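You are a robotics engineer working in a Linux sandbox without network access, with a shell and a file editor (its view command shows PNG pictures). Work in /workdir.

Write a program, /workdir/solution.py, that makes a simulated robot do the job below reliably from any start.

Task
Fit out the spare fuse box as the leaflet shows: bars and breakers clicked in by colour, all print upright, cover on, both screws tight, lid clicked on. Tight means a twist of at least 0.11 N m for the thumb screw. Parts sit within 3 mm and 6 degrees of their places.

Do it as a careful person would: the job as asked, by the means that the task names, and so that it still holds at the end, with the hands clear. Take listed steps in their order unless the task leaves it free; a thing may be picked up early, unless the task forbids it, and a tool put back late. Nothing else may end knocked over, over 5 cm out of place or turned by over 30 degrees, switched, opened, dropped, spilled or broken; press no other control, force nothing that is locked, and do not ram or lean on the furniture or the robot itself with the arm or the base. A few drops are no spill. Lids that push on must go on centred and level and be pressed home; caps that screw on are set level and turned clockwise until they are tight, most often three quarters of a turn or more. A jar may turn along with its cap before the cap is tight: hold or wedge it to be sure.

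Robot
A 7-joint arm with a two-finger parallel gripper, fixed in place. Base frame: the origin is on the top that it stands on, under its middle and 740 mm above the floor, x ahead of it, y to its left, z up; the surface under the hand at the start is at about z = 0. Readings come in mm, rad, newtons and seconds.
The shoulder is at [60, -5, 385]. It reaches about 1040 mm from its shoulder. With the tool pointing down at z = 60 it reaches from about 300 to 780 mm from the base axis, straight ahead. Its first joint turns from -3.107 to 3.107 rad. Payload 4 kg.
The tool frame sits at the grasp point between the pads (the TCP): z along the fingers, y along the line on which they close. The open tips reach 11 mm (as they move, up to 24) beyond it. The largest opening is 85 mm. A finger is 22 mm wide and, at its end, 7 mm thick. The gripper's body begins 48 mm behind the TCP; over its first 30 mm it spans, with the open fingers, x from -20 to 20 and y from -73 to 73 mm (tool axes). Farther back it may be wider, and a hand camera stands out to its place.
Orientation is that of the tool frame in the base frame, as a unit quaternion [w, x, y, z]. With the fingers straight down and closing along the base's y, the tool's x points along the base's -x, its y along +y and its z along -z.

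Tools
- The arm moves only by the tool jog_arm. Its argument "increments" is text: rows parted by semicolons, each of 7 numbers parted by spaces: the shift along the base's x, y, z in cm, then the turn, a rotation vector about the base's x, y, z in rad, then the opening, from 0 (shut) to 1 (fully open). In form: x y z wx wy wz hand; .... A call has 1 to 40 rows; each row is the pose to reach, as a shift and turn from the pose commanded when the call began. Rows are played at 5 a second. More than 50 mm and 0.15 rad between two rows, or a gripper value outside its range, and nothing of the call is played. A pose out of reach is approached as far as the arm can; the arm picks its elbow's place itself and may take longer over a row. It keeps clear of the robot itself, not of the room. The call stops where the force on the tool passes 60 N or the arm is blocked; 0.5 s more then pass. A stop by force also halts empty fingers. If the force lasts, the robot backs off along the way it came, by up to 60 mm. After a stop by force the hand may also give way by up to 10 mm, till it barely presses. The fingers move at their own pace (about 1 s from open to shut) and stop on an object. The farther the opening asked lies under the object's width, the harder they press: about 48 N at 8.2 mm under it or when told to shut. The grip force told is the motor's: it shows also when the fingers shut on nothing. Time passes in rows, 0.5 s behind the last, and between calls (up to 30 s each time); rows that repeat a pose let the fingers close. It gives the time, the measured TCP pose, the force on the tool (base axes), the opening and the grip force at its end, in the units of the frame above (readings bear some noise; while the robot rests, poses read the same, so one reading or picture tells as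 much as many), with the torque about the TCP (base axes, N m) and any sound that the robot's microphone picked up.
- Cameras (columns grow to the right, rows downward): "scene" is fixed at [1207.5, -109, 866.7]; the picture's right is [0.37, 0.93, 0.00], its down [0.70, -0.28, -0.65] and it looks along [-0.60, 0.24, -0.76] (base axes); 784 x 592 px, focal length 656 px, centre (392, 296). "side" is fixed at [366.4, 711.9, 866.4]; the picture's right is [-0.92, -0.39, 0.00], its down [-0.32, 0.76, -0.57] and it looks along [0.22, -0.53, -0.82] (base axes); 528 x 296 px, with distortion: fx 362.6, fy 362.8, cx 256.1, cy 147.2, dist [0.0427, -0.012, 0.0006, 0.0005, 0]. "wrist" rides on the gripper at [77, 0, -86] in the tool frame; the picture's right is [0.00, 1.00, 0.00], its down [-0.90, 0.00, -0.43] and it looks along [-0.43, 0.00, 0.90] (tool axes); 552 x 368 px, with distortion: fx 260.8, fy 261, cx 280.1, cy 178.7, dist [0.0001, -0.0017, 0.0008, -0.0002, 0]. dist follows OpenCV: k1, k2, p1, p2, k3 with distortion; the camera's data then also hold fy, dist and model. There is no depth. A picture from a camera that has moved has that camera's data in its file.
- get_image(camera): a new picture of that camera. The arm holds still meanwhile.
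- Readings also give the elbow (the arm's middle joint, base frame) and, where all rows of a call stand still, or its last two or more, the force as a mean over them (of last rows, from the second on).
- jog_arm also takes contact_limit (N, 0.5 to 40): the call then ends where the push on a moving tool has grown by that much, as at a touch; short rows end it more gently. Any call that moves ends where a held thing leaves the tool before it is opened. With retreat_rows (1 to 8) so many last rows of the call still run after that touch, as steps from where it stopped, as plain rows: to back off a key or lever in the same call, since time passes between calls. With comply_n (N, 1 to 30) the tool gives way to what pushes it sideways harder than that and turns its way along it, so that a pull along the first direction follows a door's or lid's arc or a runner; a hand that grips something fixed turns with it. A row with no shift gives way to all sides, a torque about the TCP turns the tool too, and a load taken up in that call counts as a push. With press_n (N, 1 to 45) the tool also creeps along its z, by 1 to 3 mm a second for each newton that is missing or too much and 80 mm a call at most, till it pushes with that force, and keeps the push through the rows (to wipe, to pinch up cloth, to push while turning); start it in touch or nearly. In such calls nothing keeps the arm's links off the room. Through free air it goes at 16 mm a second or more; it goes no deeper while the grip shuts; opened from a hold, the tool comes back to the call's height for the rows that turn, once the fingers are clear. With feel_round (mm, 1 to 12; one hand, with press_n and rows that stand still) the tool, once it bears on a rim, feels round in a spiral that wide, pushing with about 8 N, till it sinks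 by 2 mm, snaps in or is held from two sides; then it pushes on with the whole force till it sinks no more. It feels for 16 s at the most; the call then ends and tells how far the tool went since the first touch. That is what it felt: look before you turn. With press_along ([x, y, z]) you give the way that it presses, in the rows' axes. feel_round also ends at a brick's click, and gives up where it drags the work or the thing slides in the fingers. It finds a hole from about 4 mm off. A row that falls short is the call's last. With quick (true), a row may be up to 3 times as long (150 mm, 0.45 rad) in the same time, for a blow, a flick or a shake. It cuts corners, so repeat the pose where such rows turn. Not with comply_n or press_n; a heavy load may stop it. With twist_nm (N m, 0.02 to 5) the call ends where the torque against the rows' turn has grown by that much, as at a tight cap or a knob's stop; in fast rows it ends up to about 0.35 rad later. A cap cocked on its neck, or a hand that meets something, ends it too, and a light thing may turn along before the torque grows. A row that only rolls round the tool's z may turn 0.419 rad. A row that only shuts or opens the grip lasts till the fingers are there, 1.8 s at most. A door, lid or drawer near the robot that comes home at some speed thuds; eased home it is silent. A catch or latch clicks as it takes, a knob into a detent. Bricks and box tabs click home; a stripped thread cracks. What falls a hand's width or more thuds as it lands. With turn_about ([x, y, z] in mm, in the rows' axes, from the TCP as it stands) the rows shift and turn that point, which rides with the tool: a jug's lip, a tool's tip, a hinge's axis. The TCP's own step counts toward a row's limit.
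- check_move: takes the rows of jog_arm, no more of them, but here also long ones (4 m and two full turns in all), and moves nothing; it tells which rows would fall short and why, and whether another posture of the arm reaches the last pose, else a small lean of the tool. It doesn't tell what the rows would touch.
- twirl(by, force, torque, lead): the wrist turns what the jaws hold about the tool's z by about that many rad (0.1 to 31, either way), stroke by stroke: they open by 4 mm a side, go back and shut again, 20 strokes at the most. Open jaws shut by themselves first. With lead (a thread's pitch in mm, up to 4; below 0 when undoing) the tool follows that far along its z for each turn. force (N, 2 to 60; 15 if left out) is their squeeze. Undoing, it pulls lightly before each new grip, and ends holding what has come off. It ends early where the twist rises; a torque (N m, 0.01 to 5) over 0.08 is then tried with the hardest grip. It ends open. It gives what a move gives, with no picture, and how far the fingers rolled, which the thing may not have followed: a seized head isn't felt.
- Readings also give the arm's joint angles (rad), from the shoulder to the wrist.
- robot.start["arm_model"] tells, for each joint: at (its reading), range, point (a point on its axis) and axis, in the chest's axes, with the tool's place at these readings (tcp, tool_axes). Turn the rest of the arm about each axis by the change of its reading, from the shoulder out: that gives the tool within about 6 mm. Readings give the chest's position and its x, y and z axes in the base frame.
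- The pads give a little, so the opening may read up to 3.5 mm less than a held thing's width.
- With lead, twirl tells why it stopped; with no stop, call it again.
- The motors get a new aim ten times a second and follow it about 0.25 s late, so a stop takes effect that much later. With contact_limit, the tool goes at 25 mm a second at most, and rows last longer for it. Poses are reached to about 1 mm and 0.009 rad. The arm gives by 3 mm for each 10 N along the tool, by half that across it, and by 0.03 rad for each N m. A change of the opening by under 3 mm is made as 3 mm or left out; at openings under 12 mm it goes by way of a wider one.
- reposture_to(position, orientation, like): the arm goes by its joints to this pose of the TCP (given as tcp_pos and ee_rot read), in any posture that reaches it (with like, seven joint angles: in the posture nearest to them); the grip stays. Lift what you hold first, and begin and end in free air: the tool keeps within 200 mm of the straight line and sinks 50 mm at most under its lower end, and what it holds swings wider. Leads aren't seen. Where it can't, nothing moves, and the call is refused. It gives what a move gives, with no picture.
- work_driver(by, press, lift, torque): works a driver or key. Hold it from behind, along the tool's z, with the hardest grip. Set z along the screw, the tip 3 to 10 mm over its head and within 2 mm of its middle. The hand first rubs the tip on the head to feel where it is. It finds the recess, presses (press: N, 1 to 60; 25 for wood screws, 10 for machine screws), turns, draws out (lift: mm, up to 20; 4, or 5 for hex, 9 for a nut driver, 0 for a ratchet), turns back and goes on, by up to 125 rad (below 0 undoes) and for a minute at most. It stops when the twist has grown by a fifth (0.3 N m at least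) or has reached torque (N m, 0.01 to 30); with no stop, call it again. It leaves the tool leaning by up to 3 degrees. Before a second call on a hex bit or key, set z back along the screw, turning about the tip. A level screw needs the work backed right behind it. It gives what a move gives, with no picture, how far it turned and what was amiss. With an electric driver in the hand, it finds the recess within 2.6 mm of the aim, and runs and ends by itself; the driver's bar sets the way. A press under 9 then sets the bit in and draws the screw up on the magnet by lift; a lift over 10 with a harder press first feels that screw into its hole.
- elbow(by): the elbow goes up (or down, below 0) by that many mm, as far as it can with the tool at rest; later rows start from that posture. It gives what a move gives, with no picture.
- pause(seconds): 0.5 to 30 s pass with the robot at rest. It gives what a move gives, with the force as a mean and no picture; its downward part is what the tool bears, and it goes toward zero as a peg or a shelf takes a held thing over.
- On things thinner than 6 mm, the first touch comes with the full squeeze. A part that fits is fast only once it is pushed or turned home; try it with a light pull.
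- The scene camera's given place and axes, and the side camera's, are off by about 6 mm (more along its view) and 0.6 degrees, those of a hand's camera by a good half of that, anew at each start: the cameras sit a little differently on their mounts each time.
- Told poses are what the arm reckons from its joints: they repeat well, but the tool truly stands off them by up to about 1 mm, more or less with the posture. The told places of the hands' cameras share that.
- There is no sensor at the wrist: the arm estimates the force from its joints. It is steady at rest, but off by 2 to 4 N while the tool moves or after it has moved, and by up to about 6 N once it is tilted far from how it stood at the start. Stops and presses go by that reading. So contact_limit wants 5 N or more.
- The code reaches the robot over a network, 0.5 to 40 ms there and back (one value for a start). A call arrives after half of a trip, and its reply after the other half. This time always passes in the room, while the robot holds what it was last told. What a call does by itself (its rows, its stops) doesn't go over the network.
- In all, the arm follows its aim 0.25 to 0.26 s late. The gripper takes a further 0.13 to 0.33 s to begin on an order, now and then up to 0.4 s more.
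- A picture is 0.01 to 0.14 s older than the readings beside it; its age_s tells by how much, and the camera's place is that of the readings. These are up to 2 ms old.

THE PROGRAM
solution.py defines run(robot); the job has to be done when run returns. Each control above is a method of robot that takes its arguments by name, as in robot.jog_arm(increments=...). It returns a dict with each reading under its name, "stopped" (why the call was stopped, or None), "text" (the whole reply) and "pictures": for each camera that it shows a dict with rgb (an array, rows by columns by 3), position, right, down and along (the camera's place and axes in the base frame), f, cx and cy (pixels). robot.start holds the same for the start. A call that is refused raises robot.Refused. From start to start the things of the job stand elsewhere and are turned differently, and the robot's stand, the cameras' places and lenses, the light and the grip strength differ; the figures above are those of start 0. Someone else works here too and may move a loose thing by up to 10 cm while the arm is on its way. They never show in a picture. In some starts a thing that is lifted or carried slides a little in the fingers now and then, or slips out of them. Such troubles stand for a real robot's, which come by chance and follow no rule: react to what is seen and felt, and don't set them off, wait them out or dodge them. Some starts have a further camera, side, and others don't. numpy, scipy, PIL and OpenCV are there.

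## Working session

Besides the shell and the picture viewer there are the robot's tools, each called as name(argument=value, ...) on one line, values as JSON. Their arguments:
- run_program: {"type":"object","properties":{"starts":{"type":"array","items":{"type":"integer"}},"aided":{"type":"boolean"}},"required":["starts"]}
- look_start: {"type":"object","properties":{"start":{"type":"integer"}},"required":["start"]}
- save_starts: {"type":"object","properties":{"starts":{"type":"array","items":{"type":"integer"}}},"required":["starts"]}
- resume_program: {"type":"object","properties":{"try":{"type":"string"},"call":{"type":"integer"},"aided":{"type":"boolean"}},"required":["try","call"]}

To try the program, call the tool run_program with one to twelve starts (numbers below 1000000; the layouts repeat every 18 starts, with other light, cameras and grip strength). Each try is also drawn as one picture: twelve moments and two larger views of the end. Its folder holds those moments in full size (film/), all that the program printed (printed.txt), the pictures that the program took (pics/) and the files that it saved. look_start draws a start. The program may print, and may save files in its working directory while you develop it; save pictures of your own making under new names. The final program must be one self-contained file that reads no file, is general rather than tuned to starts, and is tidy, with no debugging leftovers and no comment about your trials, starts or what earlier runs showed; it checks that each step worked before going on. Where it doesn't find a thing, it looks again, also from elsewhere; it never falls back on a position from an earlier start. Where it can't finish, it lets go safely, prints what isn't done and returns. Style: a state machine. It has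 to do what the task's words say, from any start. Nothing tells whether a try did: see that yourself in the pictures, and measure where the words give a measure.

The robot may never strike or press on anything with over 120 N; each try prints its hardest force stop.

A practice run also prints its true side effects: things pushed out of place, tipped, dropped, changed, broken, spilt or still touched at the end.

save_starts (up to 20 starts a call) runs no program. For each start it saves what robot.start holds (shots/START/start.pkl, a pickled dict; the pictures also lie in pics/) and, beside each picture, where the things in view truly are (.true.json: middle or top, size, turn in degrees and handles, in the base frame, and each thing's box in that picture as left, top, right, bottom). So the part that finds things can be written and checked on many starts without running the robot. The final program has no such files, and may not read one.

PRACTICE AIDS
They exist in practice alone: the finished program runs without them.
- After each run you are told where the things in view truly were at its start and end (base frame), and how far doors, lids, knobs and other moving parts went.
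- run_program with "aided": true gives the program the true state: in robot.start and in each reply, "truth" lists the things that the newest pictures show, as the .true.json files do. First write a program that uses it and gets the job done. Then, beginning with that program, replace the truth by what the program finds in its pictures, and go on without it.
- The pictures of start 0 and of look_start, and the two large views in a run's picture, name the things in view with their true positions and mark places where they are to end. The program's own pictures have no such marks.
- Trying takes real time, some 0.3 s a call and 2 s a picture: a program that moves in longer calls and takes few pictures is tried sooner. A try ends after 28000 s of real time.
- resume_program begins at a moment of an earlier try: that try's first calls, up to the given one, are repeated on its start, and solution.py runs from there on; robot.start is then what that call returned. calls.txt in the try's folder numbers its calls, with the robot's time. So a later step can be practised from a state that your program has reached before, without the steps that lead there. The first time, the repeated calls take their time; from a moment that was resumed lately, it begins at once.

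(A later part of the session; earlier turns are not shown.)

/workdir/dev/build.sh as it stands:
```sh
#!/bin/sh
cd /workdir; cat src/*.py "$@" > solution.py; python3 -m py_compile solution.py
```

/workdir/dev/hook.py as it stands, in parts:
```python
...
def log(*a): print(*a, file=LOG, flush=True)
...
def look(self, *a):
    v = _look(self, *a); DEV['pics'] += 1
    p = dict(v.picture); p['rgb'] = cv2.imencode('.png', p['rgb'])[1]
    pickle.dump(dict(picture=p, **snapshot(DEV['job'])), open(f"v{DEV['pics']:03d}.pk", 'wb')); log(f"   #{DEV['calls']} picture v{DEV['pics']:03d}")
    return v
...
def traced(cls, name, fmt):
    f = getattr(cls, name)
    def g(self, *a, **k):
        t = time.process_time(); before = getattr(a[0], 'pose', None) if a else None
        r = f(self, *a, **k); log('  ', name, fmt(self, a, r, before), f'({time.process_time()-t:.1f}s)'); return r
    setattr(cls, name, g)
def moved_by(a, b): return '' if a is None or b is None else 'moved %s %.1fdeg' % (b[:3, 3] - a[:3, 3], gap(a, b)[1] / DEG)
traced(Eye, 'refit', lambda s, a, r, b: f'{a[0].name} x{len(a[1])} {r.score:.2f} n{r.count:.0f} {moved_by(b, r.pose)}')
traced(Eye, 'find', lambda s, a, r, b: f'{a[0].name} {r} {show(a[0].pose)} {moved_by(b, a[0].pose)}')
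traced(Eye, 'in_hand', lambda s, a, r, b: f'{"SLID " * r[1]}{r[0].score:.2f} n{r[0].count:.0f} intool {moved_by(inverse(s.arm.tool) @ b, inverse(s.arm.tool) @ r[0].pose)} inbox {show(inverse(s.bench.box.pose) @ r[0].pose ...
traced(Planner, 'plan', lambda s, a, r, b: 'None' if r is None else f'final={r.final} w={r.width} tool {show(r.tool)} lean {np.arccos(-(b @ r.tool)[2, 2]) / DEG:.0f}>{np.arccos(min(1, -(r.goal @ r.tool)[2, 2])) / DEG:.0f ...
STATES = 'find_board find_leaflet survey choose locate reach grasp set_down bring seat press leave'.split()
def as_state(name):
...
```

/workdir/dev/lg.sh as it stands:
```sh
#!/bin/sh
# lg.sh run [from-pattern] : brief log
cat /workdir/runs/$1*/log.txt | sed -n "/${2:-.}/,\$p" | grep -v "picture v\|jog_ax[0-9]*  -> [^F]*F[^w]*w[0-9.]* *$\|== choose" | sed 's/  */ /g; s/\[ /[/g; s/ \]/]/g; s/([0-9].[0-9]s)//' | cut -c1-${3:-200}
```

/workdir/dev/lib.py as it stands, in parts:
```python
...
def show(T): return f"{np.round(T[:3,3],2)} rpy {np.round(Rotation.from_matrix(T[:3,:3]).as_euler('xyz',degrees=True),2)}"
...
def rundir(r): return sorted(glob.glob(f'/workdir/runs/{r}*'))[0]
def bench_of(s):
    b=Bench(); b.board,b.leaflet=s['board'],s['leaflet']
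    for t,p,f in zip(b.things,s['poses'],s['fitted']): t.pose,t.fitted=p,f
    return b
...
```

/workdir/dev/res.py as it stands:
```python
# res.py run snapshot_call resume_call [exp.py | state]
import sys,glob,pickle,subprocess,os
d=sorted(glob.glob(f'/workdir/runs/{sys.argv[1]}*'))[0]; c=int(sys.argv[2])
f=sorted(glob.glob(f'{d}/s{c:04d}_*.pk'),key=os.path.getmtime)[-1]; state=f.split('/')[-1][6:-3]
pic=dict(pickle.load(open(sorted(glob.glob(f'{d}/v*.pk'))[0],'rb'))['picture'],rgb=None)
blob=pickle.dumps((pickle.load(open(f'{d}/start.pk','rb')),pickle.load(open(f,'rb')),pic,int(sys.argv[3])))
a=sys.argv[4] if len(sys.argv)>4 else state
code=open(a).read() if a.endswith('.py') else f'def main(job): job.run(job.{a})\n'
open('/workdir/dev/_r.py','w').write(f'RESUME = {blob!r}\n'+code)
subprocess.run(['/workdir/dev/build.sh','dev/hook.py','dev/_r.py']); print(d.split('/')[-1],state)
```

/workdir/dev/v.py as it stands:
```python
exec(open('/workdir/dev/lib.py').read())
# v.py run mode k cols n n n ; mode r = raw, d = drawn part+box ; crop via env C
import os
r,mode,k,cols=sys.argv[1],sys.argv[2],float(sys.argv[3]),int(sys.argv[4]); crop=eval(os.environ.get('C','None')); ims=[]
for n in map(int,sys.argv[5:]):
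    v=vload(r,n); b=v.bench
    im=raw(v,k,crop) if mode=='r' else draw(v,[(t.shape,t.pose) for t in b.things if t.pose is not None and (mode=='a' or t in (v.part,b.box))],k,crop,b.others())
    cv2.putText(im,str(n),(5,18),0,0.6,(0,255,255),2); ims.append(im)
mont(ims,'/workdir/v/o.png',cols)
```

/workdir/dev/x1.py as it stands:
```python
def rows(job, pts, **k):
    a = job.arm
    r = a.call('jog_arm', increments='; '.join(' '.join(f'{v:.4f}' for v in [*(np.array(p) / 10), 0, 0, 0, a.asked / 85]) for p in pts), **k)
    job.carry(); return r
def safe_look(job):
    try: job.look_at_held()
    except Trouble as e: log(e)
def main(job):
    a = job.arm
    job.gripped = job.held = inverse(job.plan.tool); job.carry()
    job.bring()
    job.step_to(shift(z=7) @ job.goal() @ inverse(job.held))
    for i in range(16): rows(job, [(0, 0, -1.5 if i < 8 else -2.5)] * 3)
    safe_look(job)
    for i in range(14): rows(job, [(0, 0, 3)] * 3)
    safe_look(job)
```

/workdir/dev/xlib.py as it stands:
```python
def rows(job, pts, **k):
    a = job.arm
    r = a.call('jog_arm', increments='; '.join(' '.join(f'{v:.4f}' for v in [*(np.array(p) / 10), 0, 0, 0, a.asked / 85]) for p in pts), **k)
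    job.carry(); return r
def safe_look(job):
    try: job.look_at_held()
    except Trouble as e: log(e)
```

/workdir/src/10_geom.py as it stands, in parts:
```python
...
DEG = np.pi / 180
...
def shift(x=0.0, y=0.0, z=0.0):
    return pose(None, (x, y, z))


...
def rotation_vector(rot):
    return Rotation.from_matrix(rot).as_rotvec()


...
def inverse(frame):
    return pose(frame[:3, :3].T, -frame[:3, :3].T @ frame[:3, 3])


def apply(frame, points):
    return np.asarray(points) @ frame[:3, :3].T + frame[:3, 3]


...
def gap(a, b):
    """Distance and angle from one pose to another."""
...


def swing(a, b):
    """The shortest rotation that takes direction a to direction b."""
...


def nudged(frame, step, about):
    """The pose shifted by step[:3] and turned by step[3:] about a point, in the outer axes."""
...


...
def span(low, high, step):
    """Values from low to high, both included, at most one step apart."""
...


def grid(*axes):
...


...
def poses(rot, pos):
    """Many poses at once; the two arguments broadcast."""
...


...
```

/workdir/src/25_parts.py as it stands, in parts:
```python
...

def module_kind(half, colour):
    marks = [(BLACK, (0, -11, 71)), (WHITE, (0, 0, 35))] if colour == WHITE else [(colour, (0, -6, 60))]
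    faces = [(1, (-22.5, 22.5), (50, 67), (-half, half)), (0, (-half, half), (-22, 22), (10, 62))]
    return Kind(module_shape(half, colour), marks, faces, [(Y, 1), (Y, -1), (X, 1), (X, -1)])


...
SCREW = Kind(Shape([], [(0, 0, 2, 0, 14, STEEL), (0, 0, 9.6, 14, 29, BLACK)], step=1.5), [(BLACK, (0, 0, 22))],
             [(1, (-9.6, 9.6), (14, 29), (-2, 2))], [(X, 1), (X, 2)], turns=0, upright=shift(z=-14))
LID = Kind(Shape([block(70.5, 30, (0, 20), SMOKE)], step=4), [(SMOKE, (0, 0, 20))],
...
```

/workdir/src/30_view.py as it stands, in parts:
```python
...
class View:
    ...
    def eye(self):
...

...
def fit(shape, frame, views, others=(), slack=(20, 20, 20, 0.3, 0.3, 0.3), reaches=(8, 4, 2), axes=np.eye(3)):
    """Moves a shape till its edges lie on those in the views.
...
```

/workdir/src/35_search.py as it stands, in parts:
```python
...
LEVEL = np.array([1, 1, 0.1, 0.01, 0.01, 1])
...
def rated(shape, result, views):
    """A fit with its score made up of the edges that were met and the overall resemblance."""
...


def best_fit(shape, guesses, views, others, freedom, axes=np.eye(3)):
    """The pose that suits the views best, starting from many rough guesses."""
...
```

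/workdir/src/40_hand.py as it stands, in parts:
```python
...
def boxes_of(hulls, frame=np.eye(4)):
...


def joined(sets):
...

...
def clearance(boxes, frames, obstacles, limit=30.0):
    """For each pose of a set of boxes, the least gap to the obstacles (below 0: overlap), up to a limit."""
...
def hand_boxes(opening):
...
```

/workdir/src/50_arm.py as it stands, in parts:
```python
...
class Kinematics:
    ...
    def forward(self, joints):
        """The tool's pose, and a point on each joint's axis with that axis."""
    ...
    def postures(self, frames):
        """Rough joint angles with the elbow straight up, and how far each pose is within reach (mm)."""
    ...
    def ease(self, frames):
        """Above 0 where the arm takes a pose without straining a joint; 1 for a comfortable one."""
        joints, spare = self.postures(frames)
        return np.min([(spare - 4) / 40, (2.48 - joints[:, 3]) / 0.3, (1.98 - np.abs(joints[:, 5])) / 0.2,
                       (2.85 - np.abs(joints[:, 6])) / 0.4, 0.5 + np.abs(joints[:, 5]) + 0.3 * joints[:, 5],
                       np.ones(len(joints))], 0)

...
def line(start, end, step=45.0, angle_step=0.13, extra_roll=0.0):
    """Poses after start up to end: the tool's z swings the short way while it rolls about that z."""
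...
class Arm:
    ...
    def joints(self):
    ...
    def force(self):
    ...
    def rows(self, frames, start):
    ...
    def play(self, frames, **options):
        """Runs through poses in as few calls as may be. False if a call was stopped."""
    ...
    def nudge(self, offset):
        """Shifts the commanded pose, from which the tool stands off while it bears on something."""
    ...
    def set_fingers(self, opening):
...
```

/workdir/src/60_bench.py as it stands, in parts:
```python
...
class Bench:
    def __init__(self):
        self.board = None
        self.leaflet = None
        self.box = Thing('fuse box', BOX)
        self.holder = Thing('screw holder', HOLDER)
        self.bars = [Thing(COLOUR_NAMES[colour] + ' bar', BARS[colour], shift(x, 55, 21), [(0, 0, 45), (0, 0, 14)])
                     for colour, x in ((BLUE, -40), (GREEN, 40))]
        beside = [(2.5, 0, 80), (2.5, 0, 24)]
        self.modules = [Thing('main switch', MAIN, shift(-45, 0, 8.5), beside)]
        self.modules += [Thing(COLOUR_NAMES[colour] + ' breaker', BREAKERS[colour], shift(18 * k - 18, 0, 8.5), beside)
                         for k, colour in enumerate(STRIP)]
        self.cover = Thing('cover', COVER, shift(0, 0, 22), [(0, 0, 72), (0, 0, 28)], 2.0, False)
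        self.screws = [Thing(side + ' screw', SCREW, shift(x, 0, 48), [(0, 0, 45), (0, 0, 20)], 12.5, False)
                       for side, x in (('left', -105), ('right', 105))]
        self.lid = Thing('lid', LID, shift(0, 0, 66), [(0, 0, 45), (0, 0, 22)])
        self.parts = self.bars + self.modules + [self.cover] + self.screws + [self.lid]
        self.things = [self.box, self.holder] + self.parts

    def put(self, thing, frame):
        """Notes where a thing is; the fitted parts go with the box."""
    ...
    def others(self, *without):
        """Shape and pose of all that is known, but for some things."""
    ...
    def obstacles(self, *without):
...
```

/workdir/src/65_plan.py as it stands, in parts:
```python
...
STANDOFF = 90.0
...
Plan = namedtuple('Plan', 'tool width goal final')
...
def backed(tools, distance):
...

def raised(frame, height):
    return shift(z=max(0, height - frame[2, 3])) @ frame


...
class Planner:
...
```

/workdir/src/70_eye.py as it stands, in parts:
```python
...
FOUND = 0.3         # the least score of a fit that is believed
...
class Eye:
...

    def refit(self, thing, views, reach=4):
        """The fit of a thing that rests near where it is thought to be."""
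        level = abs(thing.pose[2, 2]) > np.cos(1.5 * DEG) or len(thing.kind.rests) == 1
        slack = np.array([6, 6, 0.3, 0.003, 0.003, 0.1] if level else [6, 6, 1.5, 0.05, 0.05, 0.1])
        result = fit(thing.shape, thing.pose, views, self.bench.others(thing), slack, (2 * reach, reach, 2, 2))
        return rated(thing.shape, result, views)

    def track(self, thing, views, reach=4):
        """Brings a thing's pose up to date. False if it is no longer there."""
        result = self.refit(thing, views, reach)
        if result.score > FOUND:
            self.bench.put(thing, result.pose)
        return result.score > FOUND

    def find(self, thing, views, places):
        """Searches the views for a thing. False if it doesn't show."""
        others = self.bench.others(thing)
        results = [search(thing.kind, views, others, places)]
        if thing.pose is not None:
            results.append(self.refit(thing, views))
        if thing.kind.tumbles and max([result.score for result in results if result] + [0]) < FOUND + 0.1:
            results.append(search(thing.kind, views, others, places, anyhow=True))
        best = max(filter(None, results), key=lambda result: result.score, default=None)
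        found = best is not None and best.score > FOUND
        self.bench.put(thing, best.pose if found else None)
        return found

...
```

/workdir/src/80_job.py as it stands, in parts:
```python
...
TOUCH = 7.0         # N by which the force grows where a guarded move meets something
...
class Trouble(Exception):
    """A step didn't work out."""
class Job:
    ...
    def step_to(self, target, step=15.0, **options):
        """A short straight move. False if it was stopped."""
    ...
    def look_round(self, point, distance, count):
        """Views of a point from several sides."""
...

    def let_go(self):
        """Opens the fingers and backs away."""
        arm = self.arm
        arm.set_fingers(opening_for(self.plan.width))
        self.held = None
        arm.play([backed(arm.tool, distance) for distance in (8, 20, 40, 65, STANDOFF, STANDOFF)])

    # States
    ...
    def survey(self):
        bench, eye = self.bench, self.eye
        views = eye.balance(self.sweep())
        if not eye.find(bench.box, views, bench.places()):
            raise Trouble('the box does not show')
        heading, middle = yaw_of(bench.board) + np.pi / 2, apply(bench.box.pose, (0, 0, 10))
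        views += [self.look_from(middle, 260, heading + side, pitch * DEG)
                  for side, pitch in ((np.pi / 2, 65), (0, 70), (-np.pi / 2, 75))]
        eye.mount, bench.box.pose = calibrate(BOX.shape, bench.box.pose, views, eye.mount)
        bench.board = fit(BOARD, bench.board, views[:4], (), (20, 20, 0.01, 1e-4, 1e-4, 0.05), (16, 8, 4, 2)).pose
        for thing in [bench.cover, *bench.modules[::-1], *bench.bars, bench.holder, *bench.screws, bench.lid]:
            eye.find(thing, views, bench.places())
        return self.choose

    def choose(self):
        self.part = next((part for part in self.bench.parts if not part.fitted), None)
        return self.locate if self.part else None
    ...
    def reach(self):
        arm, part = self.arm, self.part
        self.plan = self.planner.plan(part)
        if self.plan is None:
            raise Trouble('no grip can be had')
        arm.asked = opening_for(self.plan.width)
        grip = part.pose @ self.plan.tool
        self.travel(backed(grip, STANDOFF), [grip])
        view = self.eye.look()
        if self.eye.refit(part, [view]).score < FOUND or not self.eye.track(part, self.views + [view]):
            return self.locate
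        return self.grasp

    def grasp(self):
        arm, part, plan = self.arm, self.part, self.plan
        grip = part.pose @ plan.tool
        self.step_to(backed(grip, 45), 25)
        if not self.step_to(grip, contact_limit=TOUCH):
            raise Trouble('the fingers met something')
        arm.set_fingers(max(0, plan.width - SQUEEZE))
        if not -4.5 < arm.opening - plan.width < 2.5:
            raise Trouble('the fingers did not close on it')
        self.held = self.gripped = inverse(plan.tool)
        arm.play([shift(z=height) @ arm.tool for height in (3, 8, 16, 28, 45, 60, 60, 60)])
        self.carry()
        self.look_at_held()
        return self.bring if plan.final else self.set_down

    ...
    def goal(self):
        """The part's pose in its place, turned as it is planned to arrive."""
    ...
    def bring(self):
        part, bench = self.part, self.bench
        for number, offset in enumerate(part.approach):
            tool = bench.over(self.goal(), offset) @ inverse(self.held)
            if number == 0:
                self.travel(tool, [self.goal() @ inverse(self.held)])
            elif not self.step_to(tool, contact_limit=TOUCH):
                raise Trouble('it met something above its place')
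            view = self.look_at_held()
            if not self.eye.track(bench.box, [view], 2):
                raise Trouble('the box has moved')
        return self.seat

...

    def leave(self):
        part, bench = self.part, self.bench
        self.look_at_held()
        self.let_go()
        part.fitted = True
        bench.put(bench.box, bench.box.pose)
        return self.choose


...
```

View /workdir/runs/010_start1/film.png

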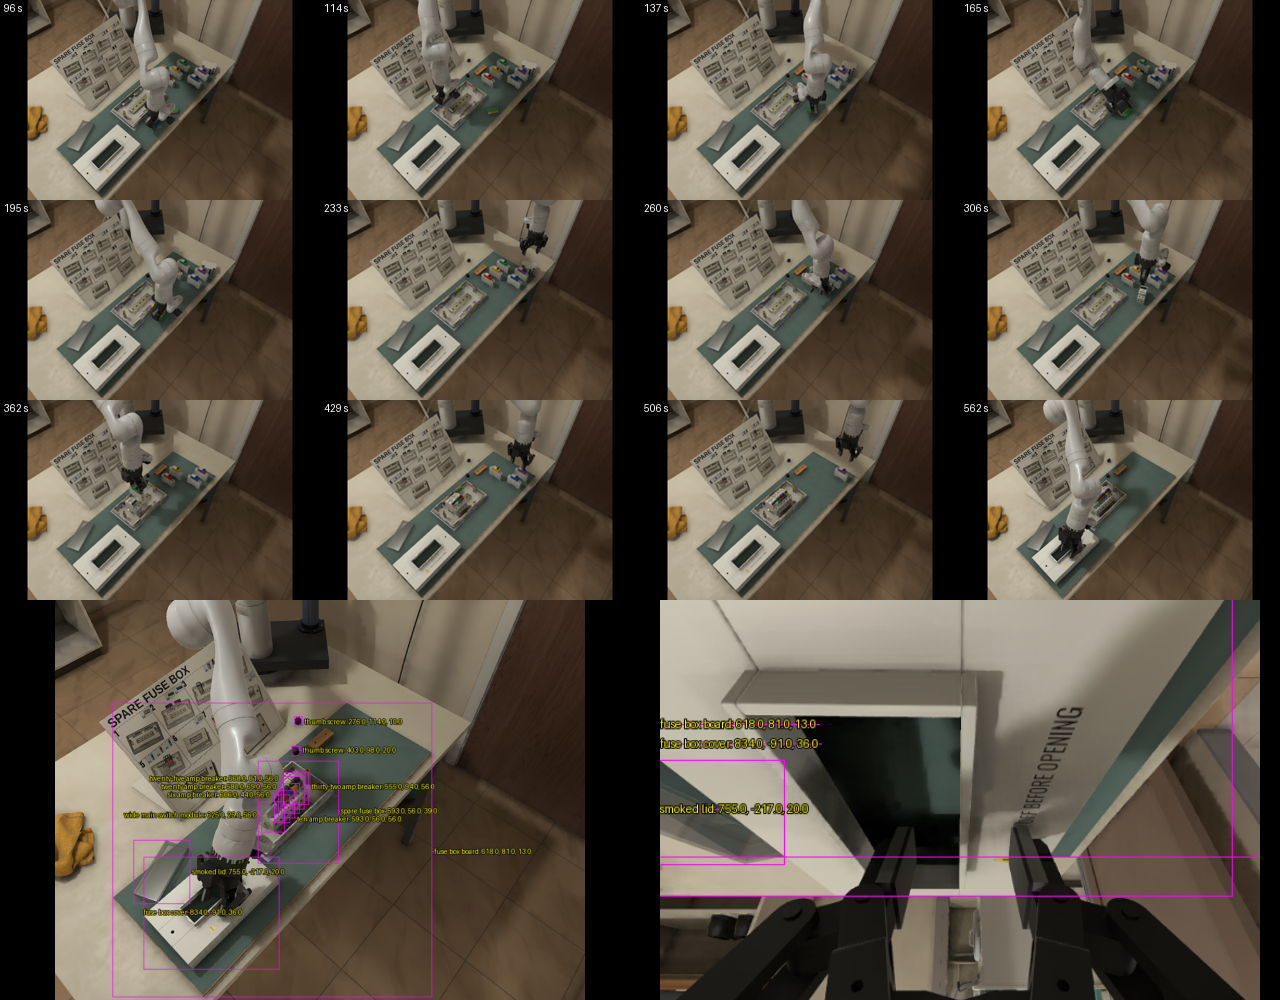

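```bash
cd /workdir
python3 - <<'E'
p='src/70_eye.py'; s=open(p).read()
i=s.index('    def track('); j=s.index('    def find(')
s=s[:i]+'''    def track(self, thing, view, earlier=()):
        """Brings a thing's pose up to date from a new view. False if it has been moved or is gone."""
        stayed = self.refit(thing, [view])
        guesses = poses(np.eye(3), grid(*[span(-100, 100, 5)] * 2, [0])) @ thing.pose
        other = best_fit(thing.shape, guesses, [view], self.bench.others(thing), LEVEL)
        if stayed.score < FOUND or other.score > stayed.score + 0.1 and gap(other.pose, stayed.pose)[0] > 5:
            return False
        if earlier and gap(stayed.pose, thing.pose)[0] < 2:
            stayed = self.refit(thing, [*earlier, view], 2)
        self.bench.put(thing, stayed.pose)
        return True

'''+s[j:]
open(p,'w').write(s)
p='src/80_job.py'; s=open(p).read()
i=s.index("        view = self.eye.look()\n        if self.eye.refit"); j=s.index("        arm.set_fingers(max(0")
s=s[:i]+'''        return self.approach

    def approach(self):
        """Comes to the grip in stages, and looks after each whether the part is still there."""
        part, plan = self.part, self.plan
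        for distance in (STANDOFF, 35, 0):
            free = distance == STANDOFF or self.step_to(backed(part.pose @ plan.tool, distance), contact_limit=TOUCH)
            self.views.append(self.eye.look())
            if not (free and self.eye.track(part, self.views[-1], self.views[:-1])):
                self.back_off(STANDOFF - distance)
                return self.locate
        return self.grasp

    def grasp(self):
        arm, part, plan = self.arm, self.part, self.plan
        self.held = inverse(arm.tool) @ part.pose
'''+s[j:]
s=s.replace("        self.held = self.gripped = inverse(plan.tool)\n","        self.held = self.gripped = centred(self.held, plan.tool)\n")
s=s.replace("        arm.play([backed(arm.tool, distance) for distance in (8, 20, 40, 65, STANDOFF, STANDOFF)])\n","        self.back_off(STANDOFF)\n")
s=s.replace('''    def let_go(self):''','''    def back_off(self, distance):
        self.arm.play([backed(self.arm.tool, min(way, distance)) for way in (8, 20, 40, 65, STANDOFF, STANDOFF)])

    def let_go(self):''')
s=s.replace("self.eye.track(bench.box, [view], 2)","self.eye.track(bench.box, view)")
s=s.replace('''    def leave(self):''','''    def leave(self):''')
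s=s.replace("        return self.choose\n\n\ndef run","        return self.tighten if part.kind is SCREW else self.choose\n\n    def tighten(self):\n        raise Trouble('screw')\n\n\ndef run")
open(p,'w').write(s)
p='src/65_plan.py'; s=open(p).read()
s=s.replace('''def raised(frame''','''def centred(held, grip):
    """The pose in the tool that a thing takes as the pads, at about the planned grip, shut on it."""
    middle, across = apply(held, grip[:3, 3]), held[:3, :3] @ grip[:3, 1]
    return nudged(held, np.r_[-middle[1] * Y, rotation_vector(swing(across, Y))], middle)


def raised(frame''')
open(p,'w').write(s)
p='dev/hook.py'; s=open(p).read()
s=s.replace("reach grasp","reach approach grasp").replace("press leave'","press leave tighten'")
s=s.replace("traced(Eye, 'find'","traced(Eye, 'track', lambda s, a, r, b: f'{a[0].name} {r} {moved_by(b, a[0].pose)}')\ntraced(Eye, 'find'")
open(p,'w').write(s)
E
python3 dev/res.py 010 328 328; grep -c . runs/010*/calls.txt
```

```text
010_start1 locate
339
```

resume_program(try="010_start1", call=328)

```text
start 1: the program ran to its end; ended at 597 s after 28 calls; force stops 0; side effects: fb cover is still touched; picture: runs/011_start1/film.png
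truly, at the start (base frame, mm): spare fuse box middle [593.0, 56.0, 39.0], turned 135.0 degrees; fuse box cover middle [862.0, -83.0, 36.0], turned 135.0 degrees; blue neutral bar middle [761.0, 130.0, 16.0], turned -54.0 degrees; green earth bar middle [647.0, 217.0, 16.0], turned 94.0 degrees; wide main switch module middle [378.0, 450.0, 26.0], turned 135.0 degrees; six amp breaker middle [367.0, 304.0, 48.0], turned 135.0 degrees; ten amp breaker middle [463.0, 209.0, 48.0], turned 135.0 degrees; twenty amp breaker middle [481.0, 349.0, 48.0], turned 135.0 degrees; twenty-five amp breaker middle [415.0, 257.0, 48.0], turned 135.0 degrees; thirty-two amp breaker middle [434.0, 396.0, 48.0], turned 135.0 degrees; thumb screw middle [404.0, 96.0, 20.0], turned 146.0 degrees; thumb screw middle [276.0, 114.0, 10.0], turned 163.0 degrees; smoked lid middle [754.0, -217.0, 20.0], turned -22.0 degrees; fuse box leaflet middle [390.0, -135.0, 133.0], turned 141.0 degrees
truly, at the end (base frame, mm): spare fuse box middle [593.0, 56.0, 39.0], turned 135.0 degrees; fuse box cover middle [594.0, 56.0, 130.0], turned 135.0 degrees; blue neutral bar middle [583.0, -11.0, 42.0], turned 136.0 degrees; green earth bar middle [526.0, 45.0, 42.0], turned -46.0 degrees; wide main switch module middle [625.0, 25.0, 56.0], turned 135.0 degrees; six amp breaker middle [606.0, 44.0, 56.0], turned 136.0 degrees; ten amp breaker middle [593.0, 56.0, 56.0], turned 136.0 degrees; twenty amp breaker middle [580.0, 69.0, 56.0], turned 136.0 degrees; twenty-five amp breaker middle [568.0, 81.0, 56.0], turned 136.0 degrees; thirty-two amp breaker middle [555.0, 94.0, 56.0], turned 136.0 degrees; thumb screw middle [403.0, 98.0, 20.0], turned 112.0 degrees; thumb screw middle [276.0, 114.0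, 10.0], turned 163.0 degrees; smoked lid middle [755.0, -217.0, 20.0], turned -22.0 degrees; fuse box board middle [618.0, 81.0, 13.0], turned 135.0 degrees; fuse box leaflet middle [390.0, -135.0, 133.0], turned 141.0 degrees
in run
    try: main(job)
         ~~~~^^^^^
  File "solution.py", line 1841, in main
    def main(job): job.run(job.locate)
                   ~~~~~~~^^^^^^^^^^^^
  File "solution.py", line 1523, in run
    state = state()
  File "solution.py", line 1816, in g
    return f(self)
  File "solution.py", line 1711, in bring
    raise Trouble('the box has moved')
<run_path>.Trouble: the box has moved
```

```bash
cd /workdir; dev/lg.sh 011 | tail -90
```

```text
== locate cover #328 t=533 real=499
 refit cover x2 0.75 n904 moved [0.18 0.29 -0.95] 0.0deg 
 find cover True [861.1 -84.4 9.1] rpy [-0. 0. 135.5] moved [0.27 0.32 -1.31] 0.0deg 
== reach cover #333 t=545 real=510
 plan final=True w=54.0 tool [10.1 0. 63.4] rpy [180. 30. 0.] lean 30>30 goal [592.4 54.8 32.1] rpy [0.1 0.1 135.5] 
== approach cover #335 t=557 real=520
 refit cover x1 0.66 n339 moved [0.38 -0.58 0.7] 0.1deg 
 refit cover x3 0.78 n1244 moved [-0.03 -0.12 0.42] 0.0deg 
 track cover True moved [-0.03 -0.12 0.42] 0.0deg 
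 #337 t=560 jog_ax5 conta=7.0 -> [847.5 -70.5 106.7] F[1.1 0.5 1.1] w64.1 
 refit cover x1 0.12 n280 moved [0.93 2.37 -0.01] 1.6deg 
 track cover False moved [0. 0. 0.] 0.0deg 
== locate cover #339 t=562 real=527
 refit cover x2 0.14 n943 moved [-6.27 0.16 -0.06] 2.7deg 
 find cover True [831.8 -92.3 9.8] rpy [-0. -0.1 134.6] moved [-29.25 -7.79 0.2] 0.9deg 
== reach cover #344 t=573 real=538
 plan final=True w=54.0 tool [1. 0. 64.1] rpy [180. 22.5 0.] lean 22>23 goal [592.4 54.8 32.1] rpy [0.1 0.1 135.5] 
== approach cover #346 t=584 real=546
 refit cover x1 0.67 n317 moved [0.59 -0.3 0.41] 0.1deg 
 refit cover x3 0.81 n1270 moved [0.14 -0.02 0.16] 0.0deg 
 track cover True moved [0.14 -0.02 0.16] 0.0deg 
 #348 t=587 jog_ax5 conta=7.0 -> [826.6 -86.7 108.] F[0.4 -1.2 1.1] w64.1 
 refit cover x1 0.65 n273 moved [0.13 -0.2 0.16] 0.2deg 
 refit cover x4 0.83 n1542 moved [0.02 -0.07 0.11] 0.1deg 
 track cover True moved [0.02 -0.07 0.11] 0.1deg 
 #350 t=590 jog_ax4 conta=7.0 -> [831.2 -91.9 73.8] F[3.1 -2.4 0.9] w64.1 
 refit cover x1 0.57 n256 moved [0.26 0.11 0.06] 0.1deg 
 refit cover x5 0.83 n1798 moved [0.08 0.03 0.03] 0.1deg 
 track cover True moved [0.08 0.03 0.03] 0.1deg 
== grasp cover #351 t=590 real=552
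 in_hand 0.55 n252 intool moved [0.06 -0.79 0.51] 0.2deg inbox [-274.3 -61.6 58.8] rpy [0.1 0. -0.9] 
== bring cover #354 t=594 real=558
 in_hand 0.52 n248 intool moved [0.09 -1.12 0.73] 0.1deg inbox [-0.4 0.1 94.4] rpy [0.2 0.4 0.1] 
 refit fuse box x1 0.29 n43 moved [-0.36 -0.47 -0.] 0.1deg 
 track fuse box False moved [0. 0. 0.] 0.0deg 
Traceback (most recent call last):
 File "solution.py", line 1837, in run
 try: main(job)
 ~~~~^^^^^
 File "solution.py", line 1841, in main
 def main(job): job.run(job.locate)
 ~~~~~~~^^^^^^^^^^^^
 File "solution.py", line 1523, in run
 state = state()
 File "solution.py", line 1816, in g
 return f(self)
 File "solution.py", line 1711, in bring
 raise Trouble('the box has moved')
<run_path>.Trouble: the box has moved
```

```bash
cd /workdir; python3 - <<'E'
p='src/70_eye.py'; s=open(p).read()
s=s.replace('''        stayed = self.refit(thing, [view])
''','''        stayed = self.refit(thing, [view])
        if thing is self.bench.box and stayed.count < 100:
            return True
''')
open(p,'w').write(s)
p='src/60_bench.py'; s=open(p).read()
s=s.replace("[(0, 0, 72), (0, 0, 28)]","[(0, -110, 85), (0, 0, 72), (0, 0, 28)]")
open(p,'w').write(s)
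E
python3 dev/res.py 011 354 354
```

```text
011_start1 bring
```

resume_program(try="011_start1", call=354)

```text
start 1: the program ran to its end; ended at 633 s after 24 calls; force stops 0; side effects: fb screw1 is still touched; picture: runs/012_start1/film.png
truly, at the start (base frame, mm): spare fuse box middle [593.0, 56.0, 39.0], turned 135.0 degrees; fuse box cover middle [862.0, -83.0, 36.0], turned 135.0 degrees; blue neutral bar middle [761.0, 130.0, 16.0], turned -54.0 degrees; green earth bar middle [647.0, 217.0, 16.0], turned 94.0 degrees; wide main switch module middle [378.0, 450.0, 26.0], turned 135.0 degrees; six amp breaker middle [367.0, 304.0, 48.0], turned 135.0 degrees; ten amp breaker middle [463.0, 209.0, 48.0], turned 135.0 degrees; twenty amp breaker middle [481.0, 349.0, 48.0], turned 135.0 degrees; twenty-five amp breaker middle [415.0, 257.0, 48.0], turned 135.0 degrees; thirty-two amp breaker middle [434.0, 396.0, 48.0], turned 135.0 degrees; thumb screw middle [404.0, 96.0, 20.0], turned 146.0 degrees; thumb screw middle [276.0, 114.0, 10.0], turned 163.0 degrees; smoked lid middle [754.0, -217.0, 20.0], turned -22.0 degrees; fuse box leaflet middle [390.0, -135.0, 133.0], turned 141.0 degrees
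truly, at the end (base frame, mm): spare fuse box middle [593.0, 56.0, 39.0], turned 135.0 degrees; fuse box cover middle [594.0, 56.0, 58.0], turned 135.0 degrees; wide main switch module middle [625.0, 25.0, 56.0], turned 135.0 degrees; six amp breaker middle [606.0, 44.0, 56.0], turned 136.0 degrees; ten amp breaker middle [593.0, 56.0, 56.0], turned 136.0 degrees; twenty amp breaker middle [580.0, 69.0, 56.0], turned 136.0 degrees; twenty-five amp breaker middle [568.0, 81.0, 56.0], turned 136.0 degrees; thirty-two amp breaker middle [555.0, 94.0, 56.0], turned 136.0 degrees; thumb screw middle [403.0, 98.0, 20.0], turned 112.0 degrees; thumb screw middle [277.0, 113.0, 70.0], turned -106.0 degrees; smoked lid middle [755.0, -217.0, 20.0], turned -22.0 degrees; fuse box leaflet middle [390.0, -135.0, 133.0], turned 141.0 degrees; fuse box board middle [618.0, 81.0, 13.0], turned 135.0 degrees
         ~~~~~~~^^^^^^^^^^^
  File "solution.py", line 1525, in run
    state = state()
  File "solution.py", line 1818, in g
    return f(self)
  File "solution.py", line 1689, in set_down
    self.travel(shift(z=30) @ tool, [tool])
    ~~~~~~~~~~~^^^^^^^^^^^^^^^^^^^^^^^^^^^^
  File "solution.py", line 1545, in travel
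    raise Trouble('no way leads there')
<run_path>.Trouble: no way leads there
```

```bash
cd /workdir; dev/lg.sh 012 | grep -v "refit.* x[2-9]\|track.*True" | tail -90
```

```text
== bring cover #354 t=594 real=33
 in_hand 0.55 n250 intool moved [0.12 -1.05 0.67] 0.2deg inbox [0.4 -110. 108.1] rpy [0.2 0.3 0.1] 
 refit fuse box x1 0.36 n120 moved [-0.57 0.04 -0.01] 0.3deg 
 #357 t=603 jog_ax9 conta=7.0 -> [592.4 56.1 168.4] F[1.9 0.5 -3.5] w54.0 
 in_hand 0.51 n250 intool moved [0.09 -0.91 0.52] 0.1deg inbox [-0.2 -0. 94.1] rpy [0.1 -0.3 -0.] 
 refit fuse box x1 0.26 n42 moved [0.25 1.11 -0.01] 0.3deg 
 #359 t=605 jog_ax4 conta=7.0 -> [591.5 55.6 123.1] F[2.2 -0.3 -0.8] w54.0 
 in_hand 0.55 n246 intool moved [0.28 -0.68 0.54] 0.2deg inbox [-0. 0.4 48.7] rpy [-0.3 0. -0.1] 
 refit fuse box x1 0.10 n20 moved [-0.02 0.29 0.] 0.2deg 
== seat cover #360 t=605 real=52
 #362 t=611 jog_ax17 conta=7.0 -> [593. 56.1 96.8] F[1.7 0.7 -0.1] w54.0 stopped in row 17: the force on the tool changed by as much 
== leave cover #362 t=611 real=60
 in_hand 0.54 n172 intool moved [0.26 -0.84 0.67] 0.2deg inbox [-0.9 -0.6 22.3] rpy [0. 0.2 0.2] 
== locate left screw #365 t=614 real=64
 find left screw True [260.8 116.8 11.2] rpy [93.3 3.1 69.] moved [0.84 1.05 0.81] 30.6deg 
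== reach left screw #369 t=618 real=69
 plan final=False w=19.2 tool [0. 18.9 32.4] rpy [-180. -60. -90.] lean 33>60 goal [353.6 187.1 17.3] rpy [-0. 0.1 75.8] 
== approach left screw #370 t=624 real=75
 refit left screw x1 0.60 n80 moved [-1.59 0.73 -1.28] 3.9deg 
 #372 t=627 jog_ax5 conta=7.0 -> [300.7 107.1 60.] F[1.6 -0.7 -0.1] w29.1 
 refit left screw x1 0.62 n71 moved [-2.06 0.68 -1.25] 2.5deg 
 #374 t=629 jog_ax4 conta=7.0 -> [288.9 109.1 27.1] F[0.2 -1. 0.5] w29.1 
 refit left screw x1 0.60 n71 moved [1.48 -0.28 0.48] 2.5deg 
== grasp left screw #375 t=629 real=82
 in_hand 0.57 n71 intool moved [-0.78 0.19 -0.42] 0.3deg inbox [282.4 191. 58.5] rpy [91.7 2.8 -62.1] 
== set_down left screw #378 t=633 real=87
Traceback (most recent call last):
 File "solution.py", line 1839, in run
 try: main(job)
 ~~~~^^^^^
 File "solution.py", line 1843, in main
 def main(job): job.run(job.bring)
 ~~~~~~~^^^^^^^^^^^
 File "solution.py", line 1525, in run
 state = state()
 File "solution.py", line 1818, in g
 return f(self)
 File "solution.py", line 1689, in set_down
 self.travel(shift(z=30) @ tool, [tool])
 ~~~~~~~~~~~^^^^^^^^^^^^^^^^^^^^^^^^^^^^
 File "solution.py", line 1545, in travel
 raise Trouble('no way leads there')
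<run_path>.Trouble: no way leads there
```

```bash
cd /workdir; cat >> dev/lib.py <<'E'
def sload(r,c):
    d=rundir(r); s=pickle.load(open(sorted(glob.glob(f'{d}/s{c:04d}_*.pk'),key=__import__('os').path.getmtime)[-1],'rb')); b=bench_of(s); K=Kinematics(pickle.load(open(f'{d}/start.pk','rb')))
    return s,b,Planner(b,K),K,None if s['part'] is None else b.things[s['part']]
def follow(K,q,frames):
    Q=[]
    for target in frames:
        for _ in range(3):
            tool,points,axes=K.forward(q)
            e=np.r_[(target[:3,3]-tool[:3,3])/300,rotation_vector(target[:3,:3]@tool[:3,:3].T)]
            J=np.r_[np.cross(axes,tool[:3,3]-points).T/300,axes.T]; q=q+J.T@np.linalg.solve(J@J.T+1e-3*np.eye(6),e)
        Q.append(q)
    return np.array(Q)
E
cat > dev/a3.py <<'E'
exec(open('/workdir/dev/lib.py').read())
s,b,P,K,part=sload('012',378); pl=Plan(*s['plan']); T=pl.goal@inverse(s['held']); T0=s['tool']
print(s['joints'],K.postures(T0)[0],K.postures(T)[0],K.ease(T),K.ease(shift(z=30)@T),show(T0),show(T),T[:3,2],sep='\n')
load=joined([hand_boxes(19),boxes_of(part.shape.hulls,s['held'])]); ob=b.obstacles(part)
for h in (0,30,60,100,200): print(h,clearance(load,shift(z=h)@T,ob),clearance(load,shift(z=h)@T0,ob))
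for ex in (0,2*np.pi,-2*np.pi):
    L=line(T0,shift(z=30)@T,extra_roll=ex); Q=follow(K,s['joints'],L); print(ex,len(L),Q.min(0),Q.max(0),Q[-1],clearance(load,L,ob).min())
E
python3 dev/a3.py; C="(150,60,410,330)" python3 dev/v.py 012 d 2.2 3 5 6 7 8 9 10
```

```text
[-0.04  0.91 -0.32  2.03  0.04  0.74 -0.58]
[[ 0.19  0.87  0.    2.04 -0.3   0.77 -0.23]]
[[1.52 1.35 0.   2.3  1.68 1.03 2.56]]
[0.6]
[0.43]
[289.7 109.4  86.9] rpy [176.54  31.1  -18.77]
[334.93 192.05  50.75] rpy [-179.88  -60.55  -14.32]
[ 0.84 -0.21 -0.49]
0 [-9.] [30.]
30 [21.] [30.]
60 [26.06] [30.]
100 [26.06] [30.]
200 [26.06] [30.]
0 13 [ 0.03  0.7  -0.3   2.12 -0.91 -0.42 -1.2 ] [ 2.19  1.53  0.81  2.57  0.12  0.59 -0.64] [ 2.19  1.53  0.81  2.37 -0.91 -0.07 -1.2 ] 16.981472523487696
6.283185307179586 50 [ 0.    0.69 -0.64  2.05 -1.44 -1.73 -6.76] [ 1.01  1.44  0.15  2.54  0.    0.7  -0.68] [ 1.01  1.44 -0.6   2.34 -1.44 -1.73 -6.76] 19.97484003374326
-6.283185307179586 51 [-0.06  0.69 -0.48  2.05  0.08 -0.66 -0.51] [2.42 1.83 1.2  2.58 1.49 0.7  2.66] [ 2.42  1.83  1.12  2.38  1.49 -0.45  2.66] 19.90098237502151
```

View /workdir/v/o.png

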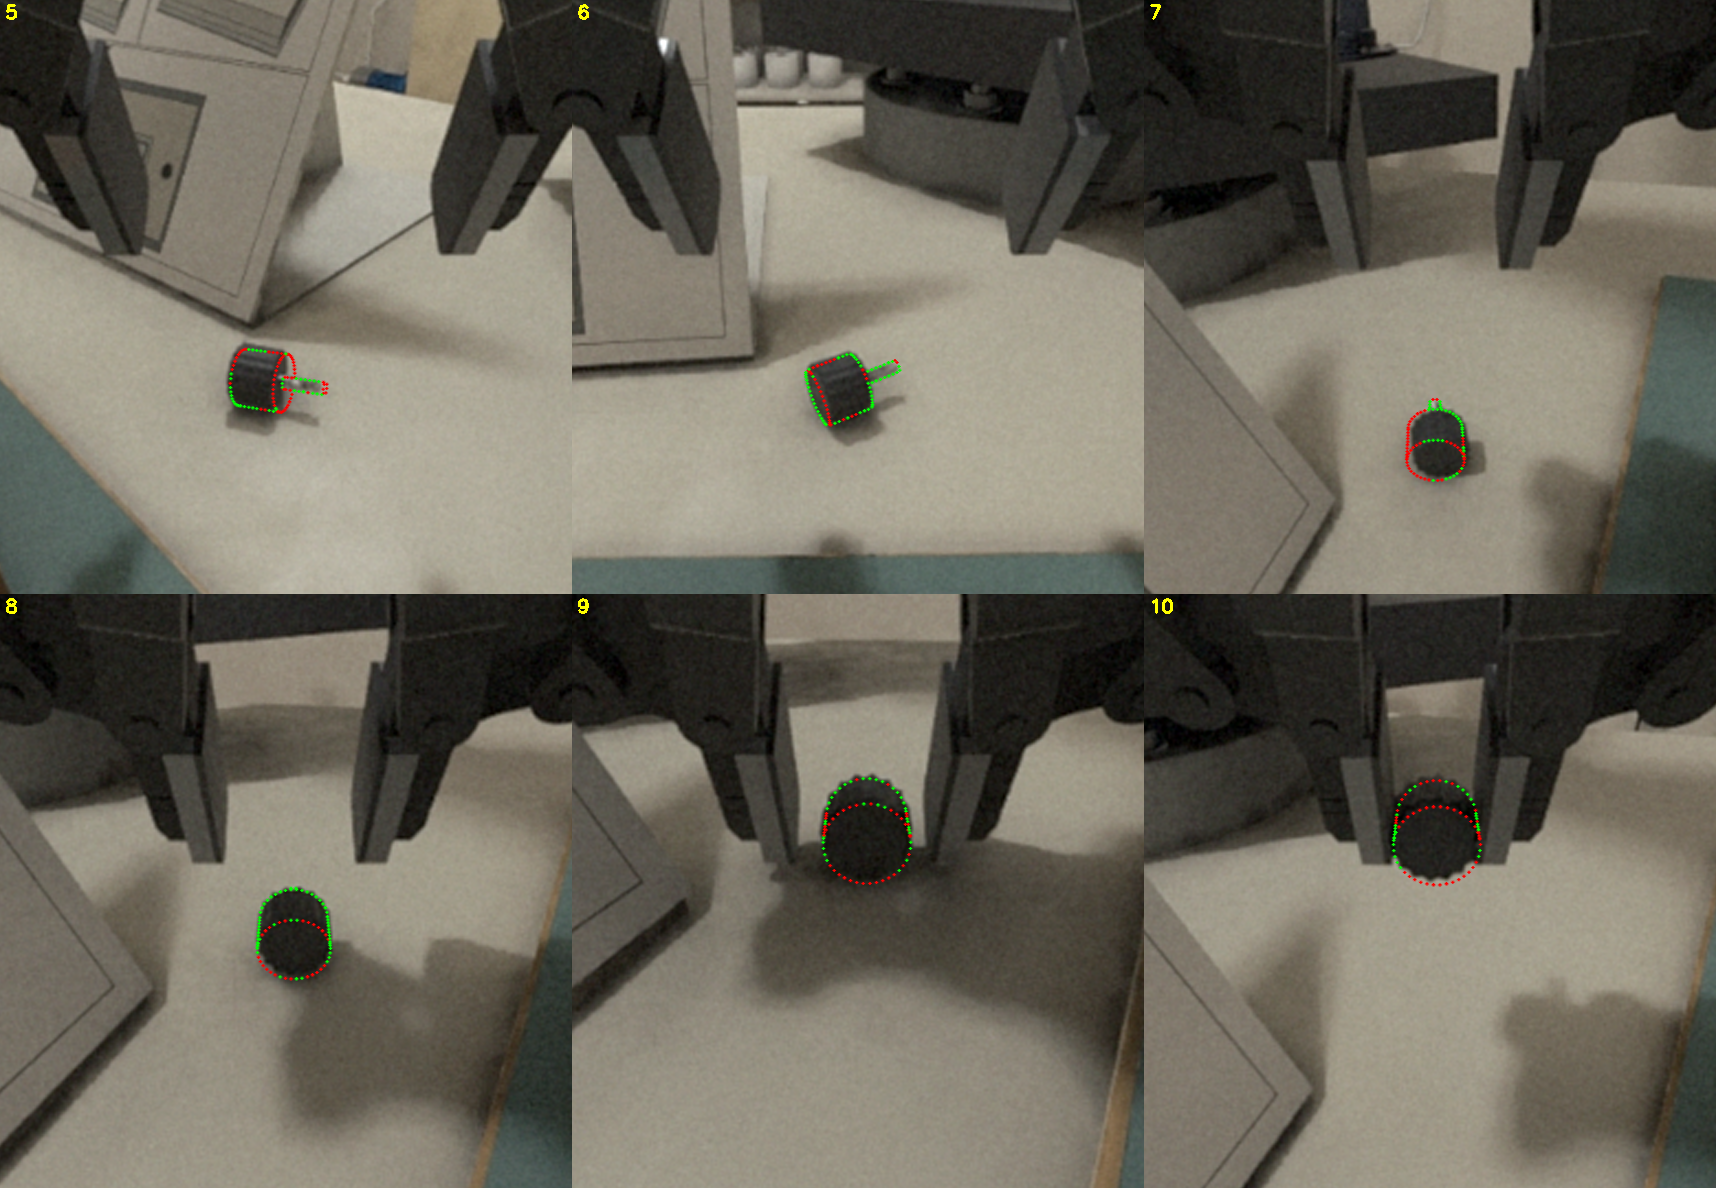

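```bash
cd /workdir; python3 - <<'E'
p='src/70_eye.py'; s=open(p).read()
i=s.index('    def refit('); j=s.index('    def find(')
s=s[:i]+'''    def refit(self, thing, views, reach=4, frame=None):
        """The fit of a thing that rests near where it is thought to be: squarely on a face, unless it is seen to lean."""
        frame = thing.pose if frame is None else frame
        shape, others, reaches = thing.shape, self.bench.others(thing), (2 * reach, reach, 2, 2)
        square = fit(shape, thing.kind.levelled(frame), views, others, [6, 6, 0.5, 0.002, 0.002, 0.1], reaches)
        leaning = fit(shape, frame, views, others, [6, 6, 1.0, 0.05, 0.05, 0.1], reaches)
        square, leaning = rated(shape, square, views), rated(shape, leaning, views)
        return leaning if leaning.score > square.score + 0.05 else square

    def track(self, thing, view, earlier=()):
        """Brings a thing's pose up to date from a new view. False if it has been moved or is gone."""
        shape, others = thing.shape, self.bench.others(thing)
        stayed = self.refit(thing, [view])
        if thing is self.bench.box and stayed.count < 100:
            return True
        guesses = poses(np.eye(3), grid(*[span(-100, 100, 5)] * 2, [0])) @ thing.pose
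        other = best_fit(shape, guesses, [view], others, LEVEL)
        if stayed.score < FOUND or other.score > stayed.score + 0.1 and gap(other.pose, stayed.pose)[0] > 5:
            return False
        if earlier:
            jointly = self.refit(thing, [*earlier, view], 2)
            alone = rated(shape, fit(shape, jointly.pose, [view], others, [0.3] * 3 + [0.002] * 3, (2,)), [view])
            stayed = jointly if alone.score > stayed.score - 0.12 else stayed
        self.bench.put(thing, stayed.pose)
        return True

'''+s[j:]
s=s.replace("        self.bench.put(thing, best.pose if found else None)","        self.bench.put(thing, self.refit(thing, views, 2, best.pose).pose if found else None)")
open(p,'w').write(s)
p='src/25_parts.py'; s=open(p).read()
s=s.replace('''

def module_kind''','''
    def levelled(self, frame):
        """The nearest pose in which the thing lies or stands squarely."""
        up = frame[2, :3]
        square = up * [1, 1, 0] if self.turns == 0 and abs(up[2]) < 0.7 else up * (np.abs(up) == np.abs(up).max())
        return nudged(frame, np.r_[0, 0, 0, rotation_vector(swing(frame[:3, :3] @ square, Z))], apply(frame, self.shape.middle))


def module_kind''')
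s=s.replace("turns=0, upright=shift(z=-14))","turns=0, slant=62 * DEG, upright=shift(z=-14))")
open(p,'w').write(s)
p='src/50_arm.py'; s=open(p).read()
s=s.replace('''        return np.min([(spare - 4) / 40,''','''        radius = self.upper * np.sin(joints[:, 1]) + self.lower * np.sin(joints[:, 1] + joints[:, 3])
        return np.min([(spare - 4) / 40, (radius - 210) / 120,''')
open(p,'w').write(s)
E
cat dev/xlib.py - > dev/x1.py <<'E'
def main(job):
    a = job.arm
    st = job.locate
    while st.__name__ != 'seat': st = st()
    job.step_to(shift(z=16) @ job.goal() @ inverse(job.held))
    log('goal tool', show(job.goal() @ inverse(job.held)))
    a.nudge((0, 0, 0)); z = a.force[2]
    for i in range(14):
        rows(job, [(0, 0, -1.5)] * 3)
        if a.force[2] - z > 7: break
    safe_look(job)
    rows(job, [(0, 0, 3)] * 3)
    job.part.pose = a.tool @ job.held
    job.let_go()
    job.eye.look()
    job.look_round(job.part.middle, 170, 2)
E
python3 dev/res.py 012 365 365 dev/x1.py
```

```text
012_start1 locate
```

resume_program(try="012_start1", call=365)

```text
start 1: the program ran to its end; ended at 643 s after 13 calls; force stops 0; side effects: fb screw1 is still touched; picture: runs/013_start1/film.png
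truly, at the start (base frame, mm): spare fuse box middle [593.0, 56.0, 39.0], turned 135.0 degrees; fuse box cover middle [862.0, -83.0, 36.0], turned 135.0 degrees; blue neutral bar middle [761.0, 130.0, 16.0], turned -54.0 degrees; green earth bar middle [647.0, 217.0, 16.0], turned 94.0 degrees; wide main switch module middle [378.0, 450.0, 26.0], turned 135.0 degrees; six amp breaker middle [367.0, 304.0, 48.0], turned 135.0 degrees; ten amp breaker middle [463.0, 209.0, 48.0], turned 135.0 degrees; twenty amp breaker middle [481.0, 349.0, 48.0], turned 135.0 degrees; twenty-five amp breaker middle [415.0, 257.0, 48.0], turned 135.0 degrees; thirty-two amp breaker middle [434.0, 396.0, 48.0], turned 135.0 degrees; thumb screw middle [404.0, 96.0, 20.0], turned 146.0 degrees; thumb screw middle [276.0, 114.0, 10.0], turned 163.0 degrees; smoked lid middle [754.0, -217.0, 20.0], turned -22.0 degrees; fuse box leaflet middle [390.0, -135.0, 133.0], turned 141.0 degrees
truly, at the end (base frame, mm): spare fuse box middle [593.0, 56.0, 39.0], turned 135.0 degrees; fuse box cover middle [594.0, 56.0, 58.0], turned 135.0 degrees; blue neutral bar middle [583.0, -11.0, 42.0], turned 136.0 degrees; green earth bar middle [526.0, 45.0, 42.0], turned -46.0 degrees; wide main switch module middle [625.0, 25.0, 56.0], turned 135.0 degrees; six amp breaker middle [606.0, 44.0, 56.0], turned 136.0 degrees; ten amp breaker middle [593.0, 56.0, 56.0], turned 136.0 degrees; twenty amp breaker middle [580.0, 69.0, 56.0], turned 136.0 degrees; twenty-five amp breaker middle [568.0, 81.0, 56.0], turned 136.0 degrees; thirty-two amp breaker middle [555.0, 94.0, 56.0], turned 136.0 degrees; thumb screw middle [403.0, 98.0, 20.0], turned 112.0 degrees; thumb screw middle [276.0, 112.0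, 70.0], turned -106.0 degrees; smoked lid middle [755.0, -217.0, 20.0], turned -22.0 degrees; fuse box leaflet middle [390.0, -135.0, 133.0], turned 141.0 degrees; fuse box board middle [618.0, 81.0, 13.0], turned 135.0 degrees
n
    while st.__name__ != 'seat': st = st()
                                      ~~^^
  File "solution.py", line 1830, in g
    return f(self)
  File "solution.py", line 1701, in set_down
    self.travel(shift(z=30) @ tool, [tool])
    ~~~~~~~~~~~^^^^^^^^^^^^^^^^^^^^^^^^^^^^
  File "solution.py", line 1557, in travel
    raise Trouble('no way leads there')
<run_path>.Trouble: no way leads there
```

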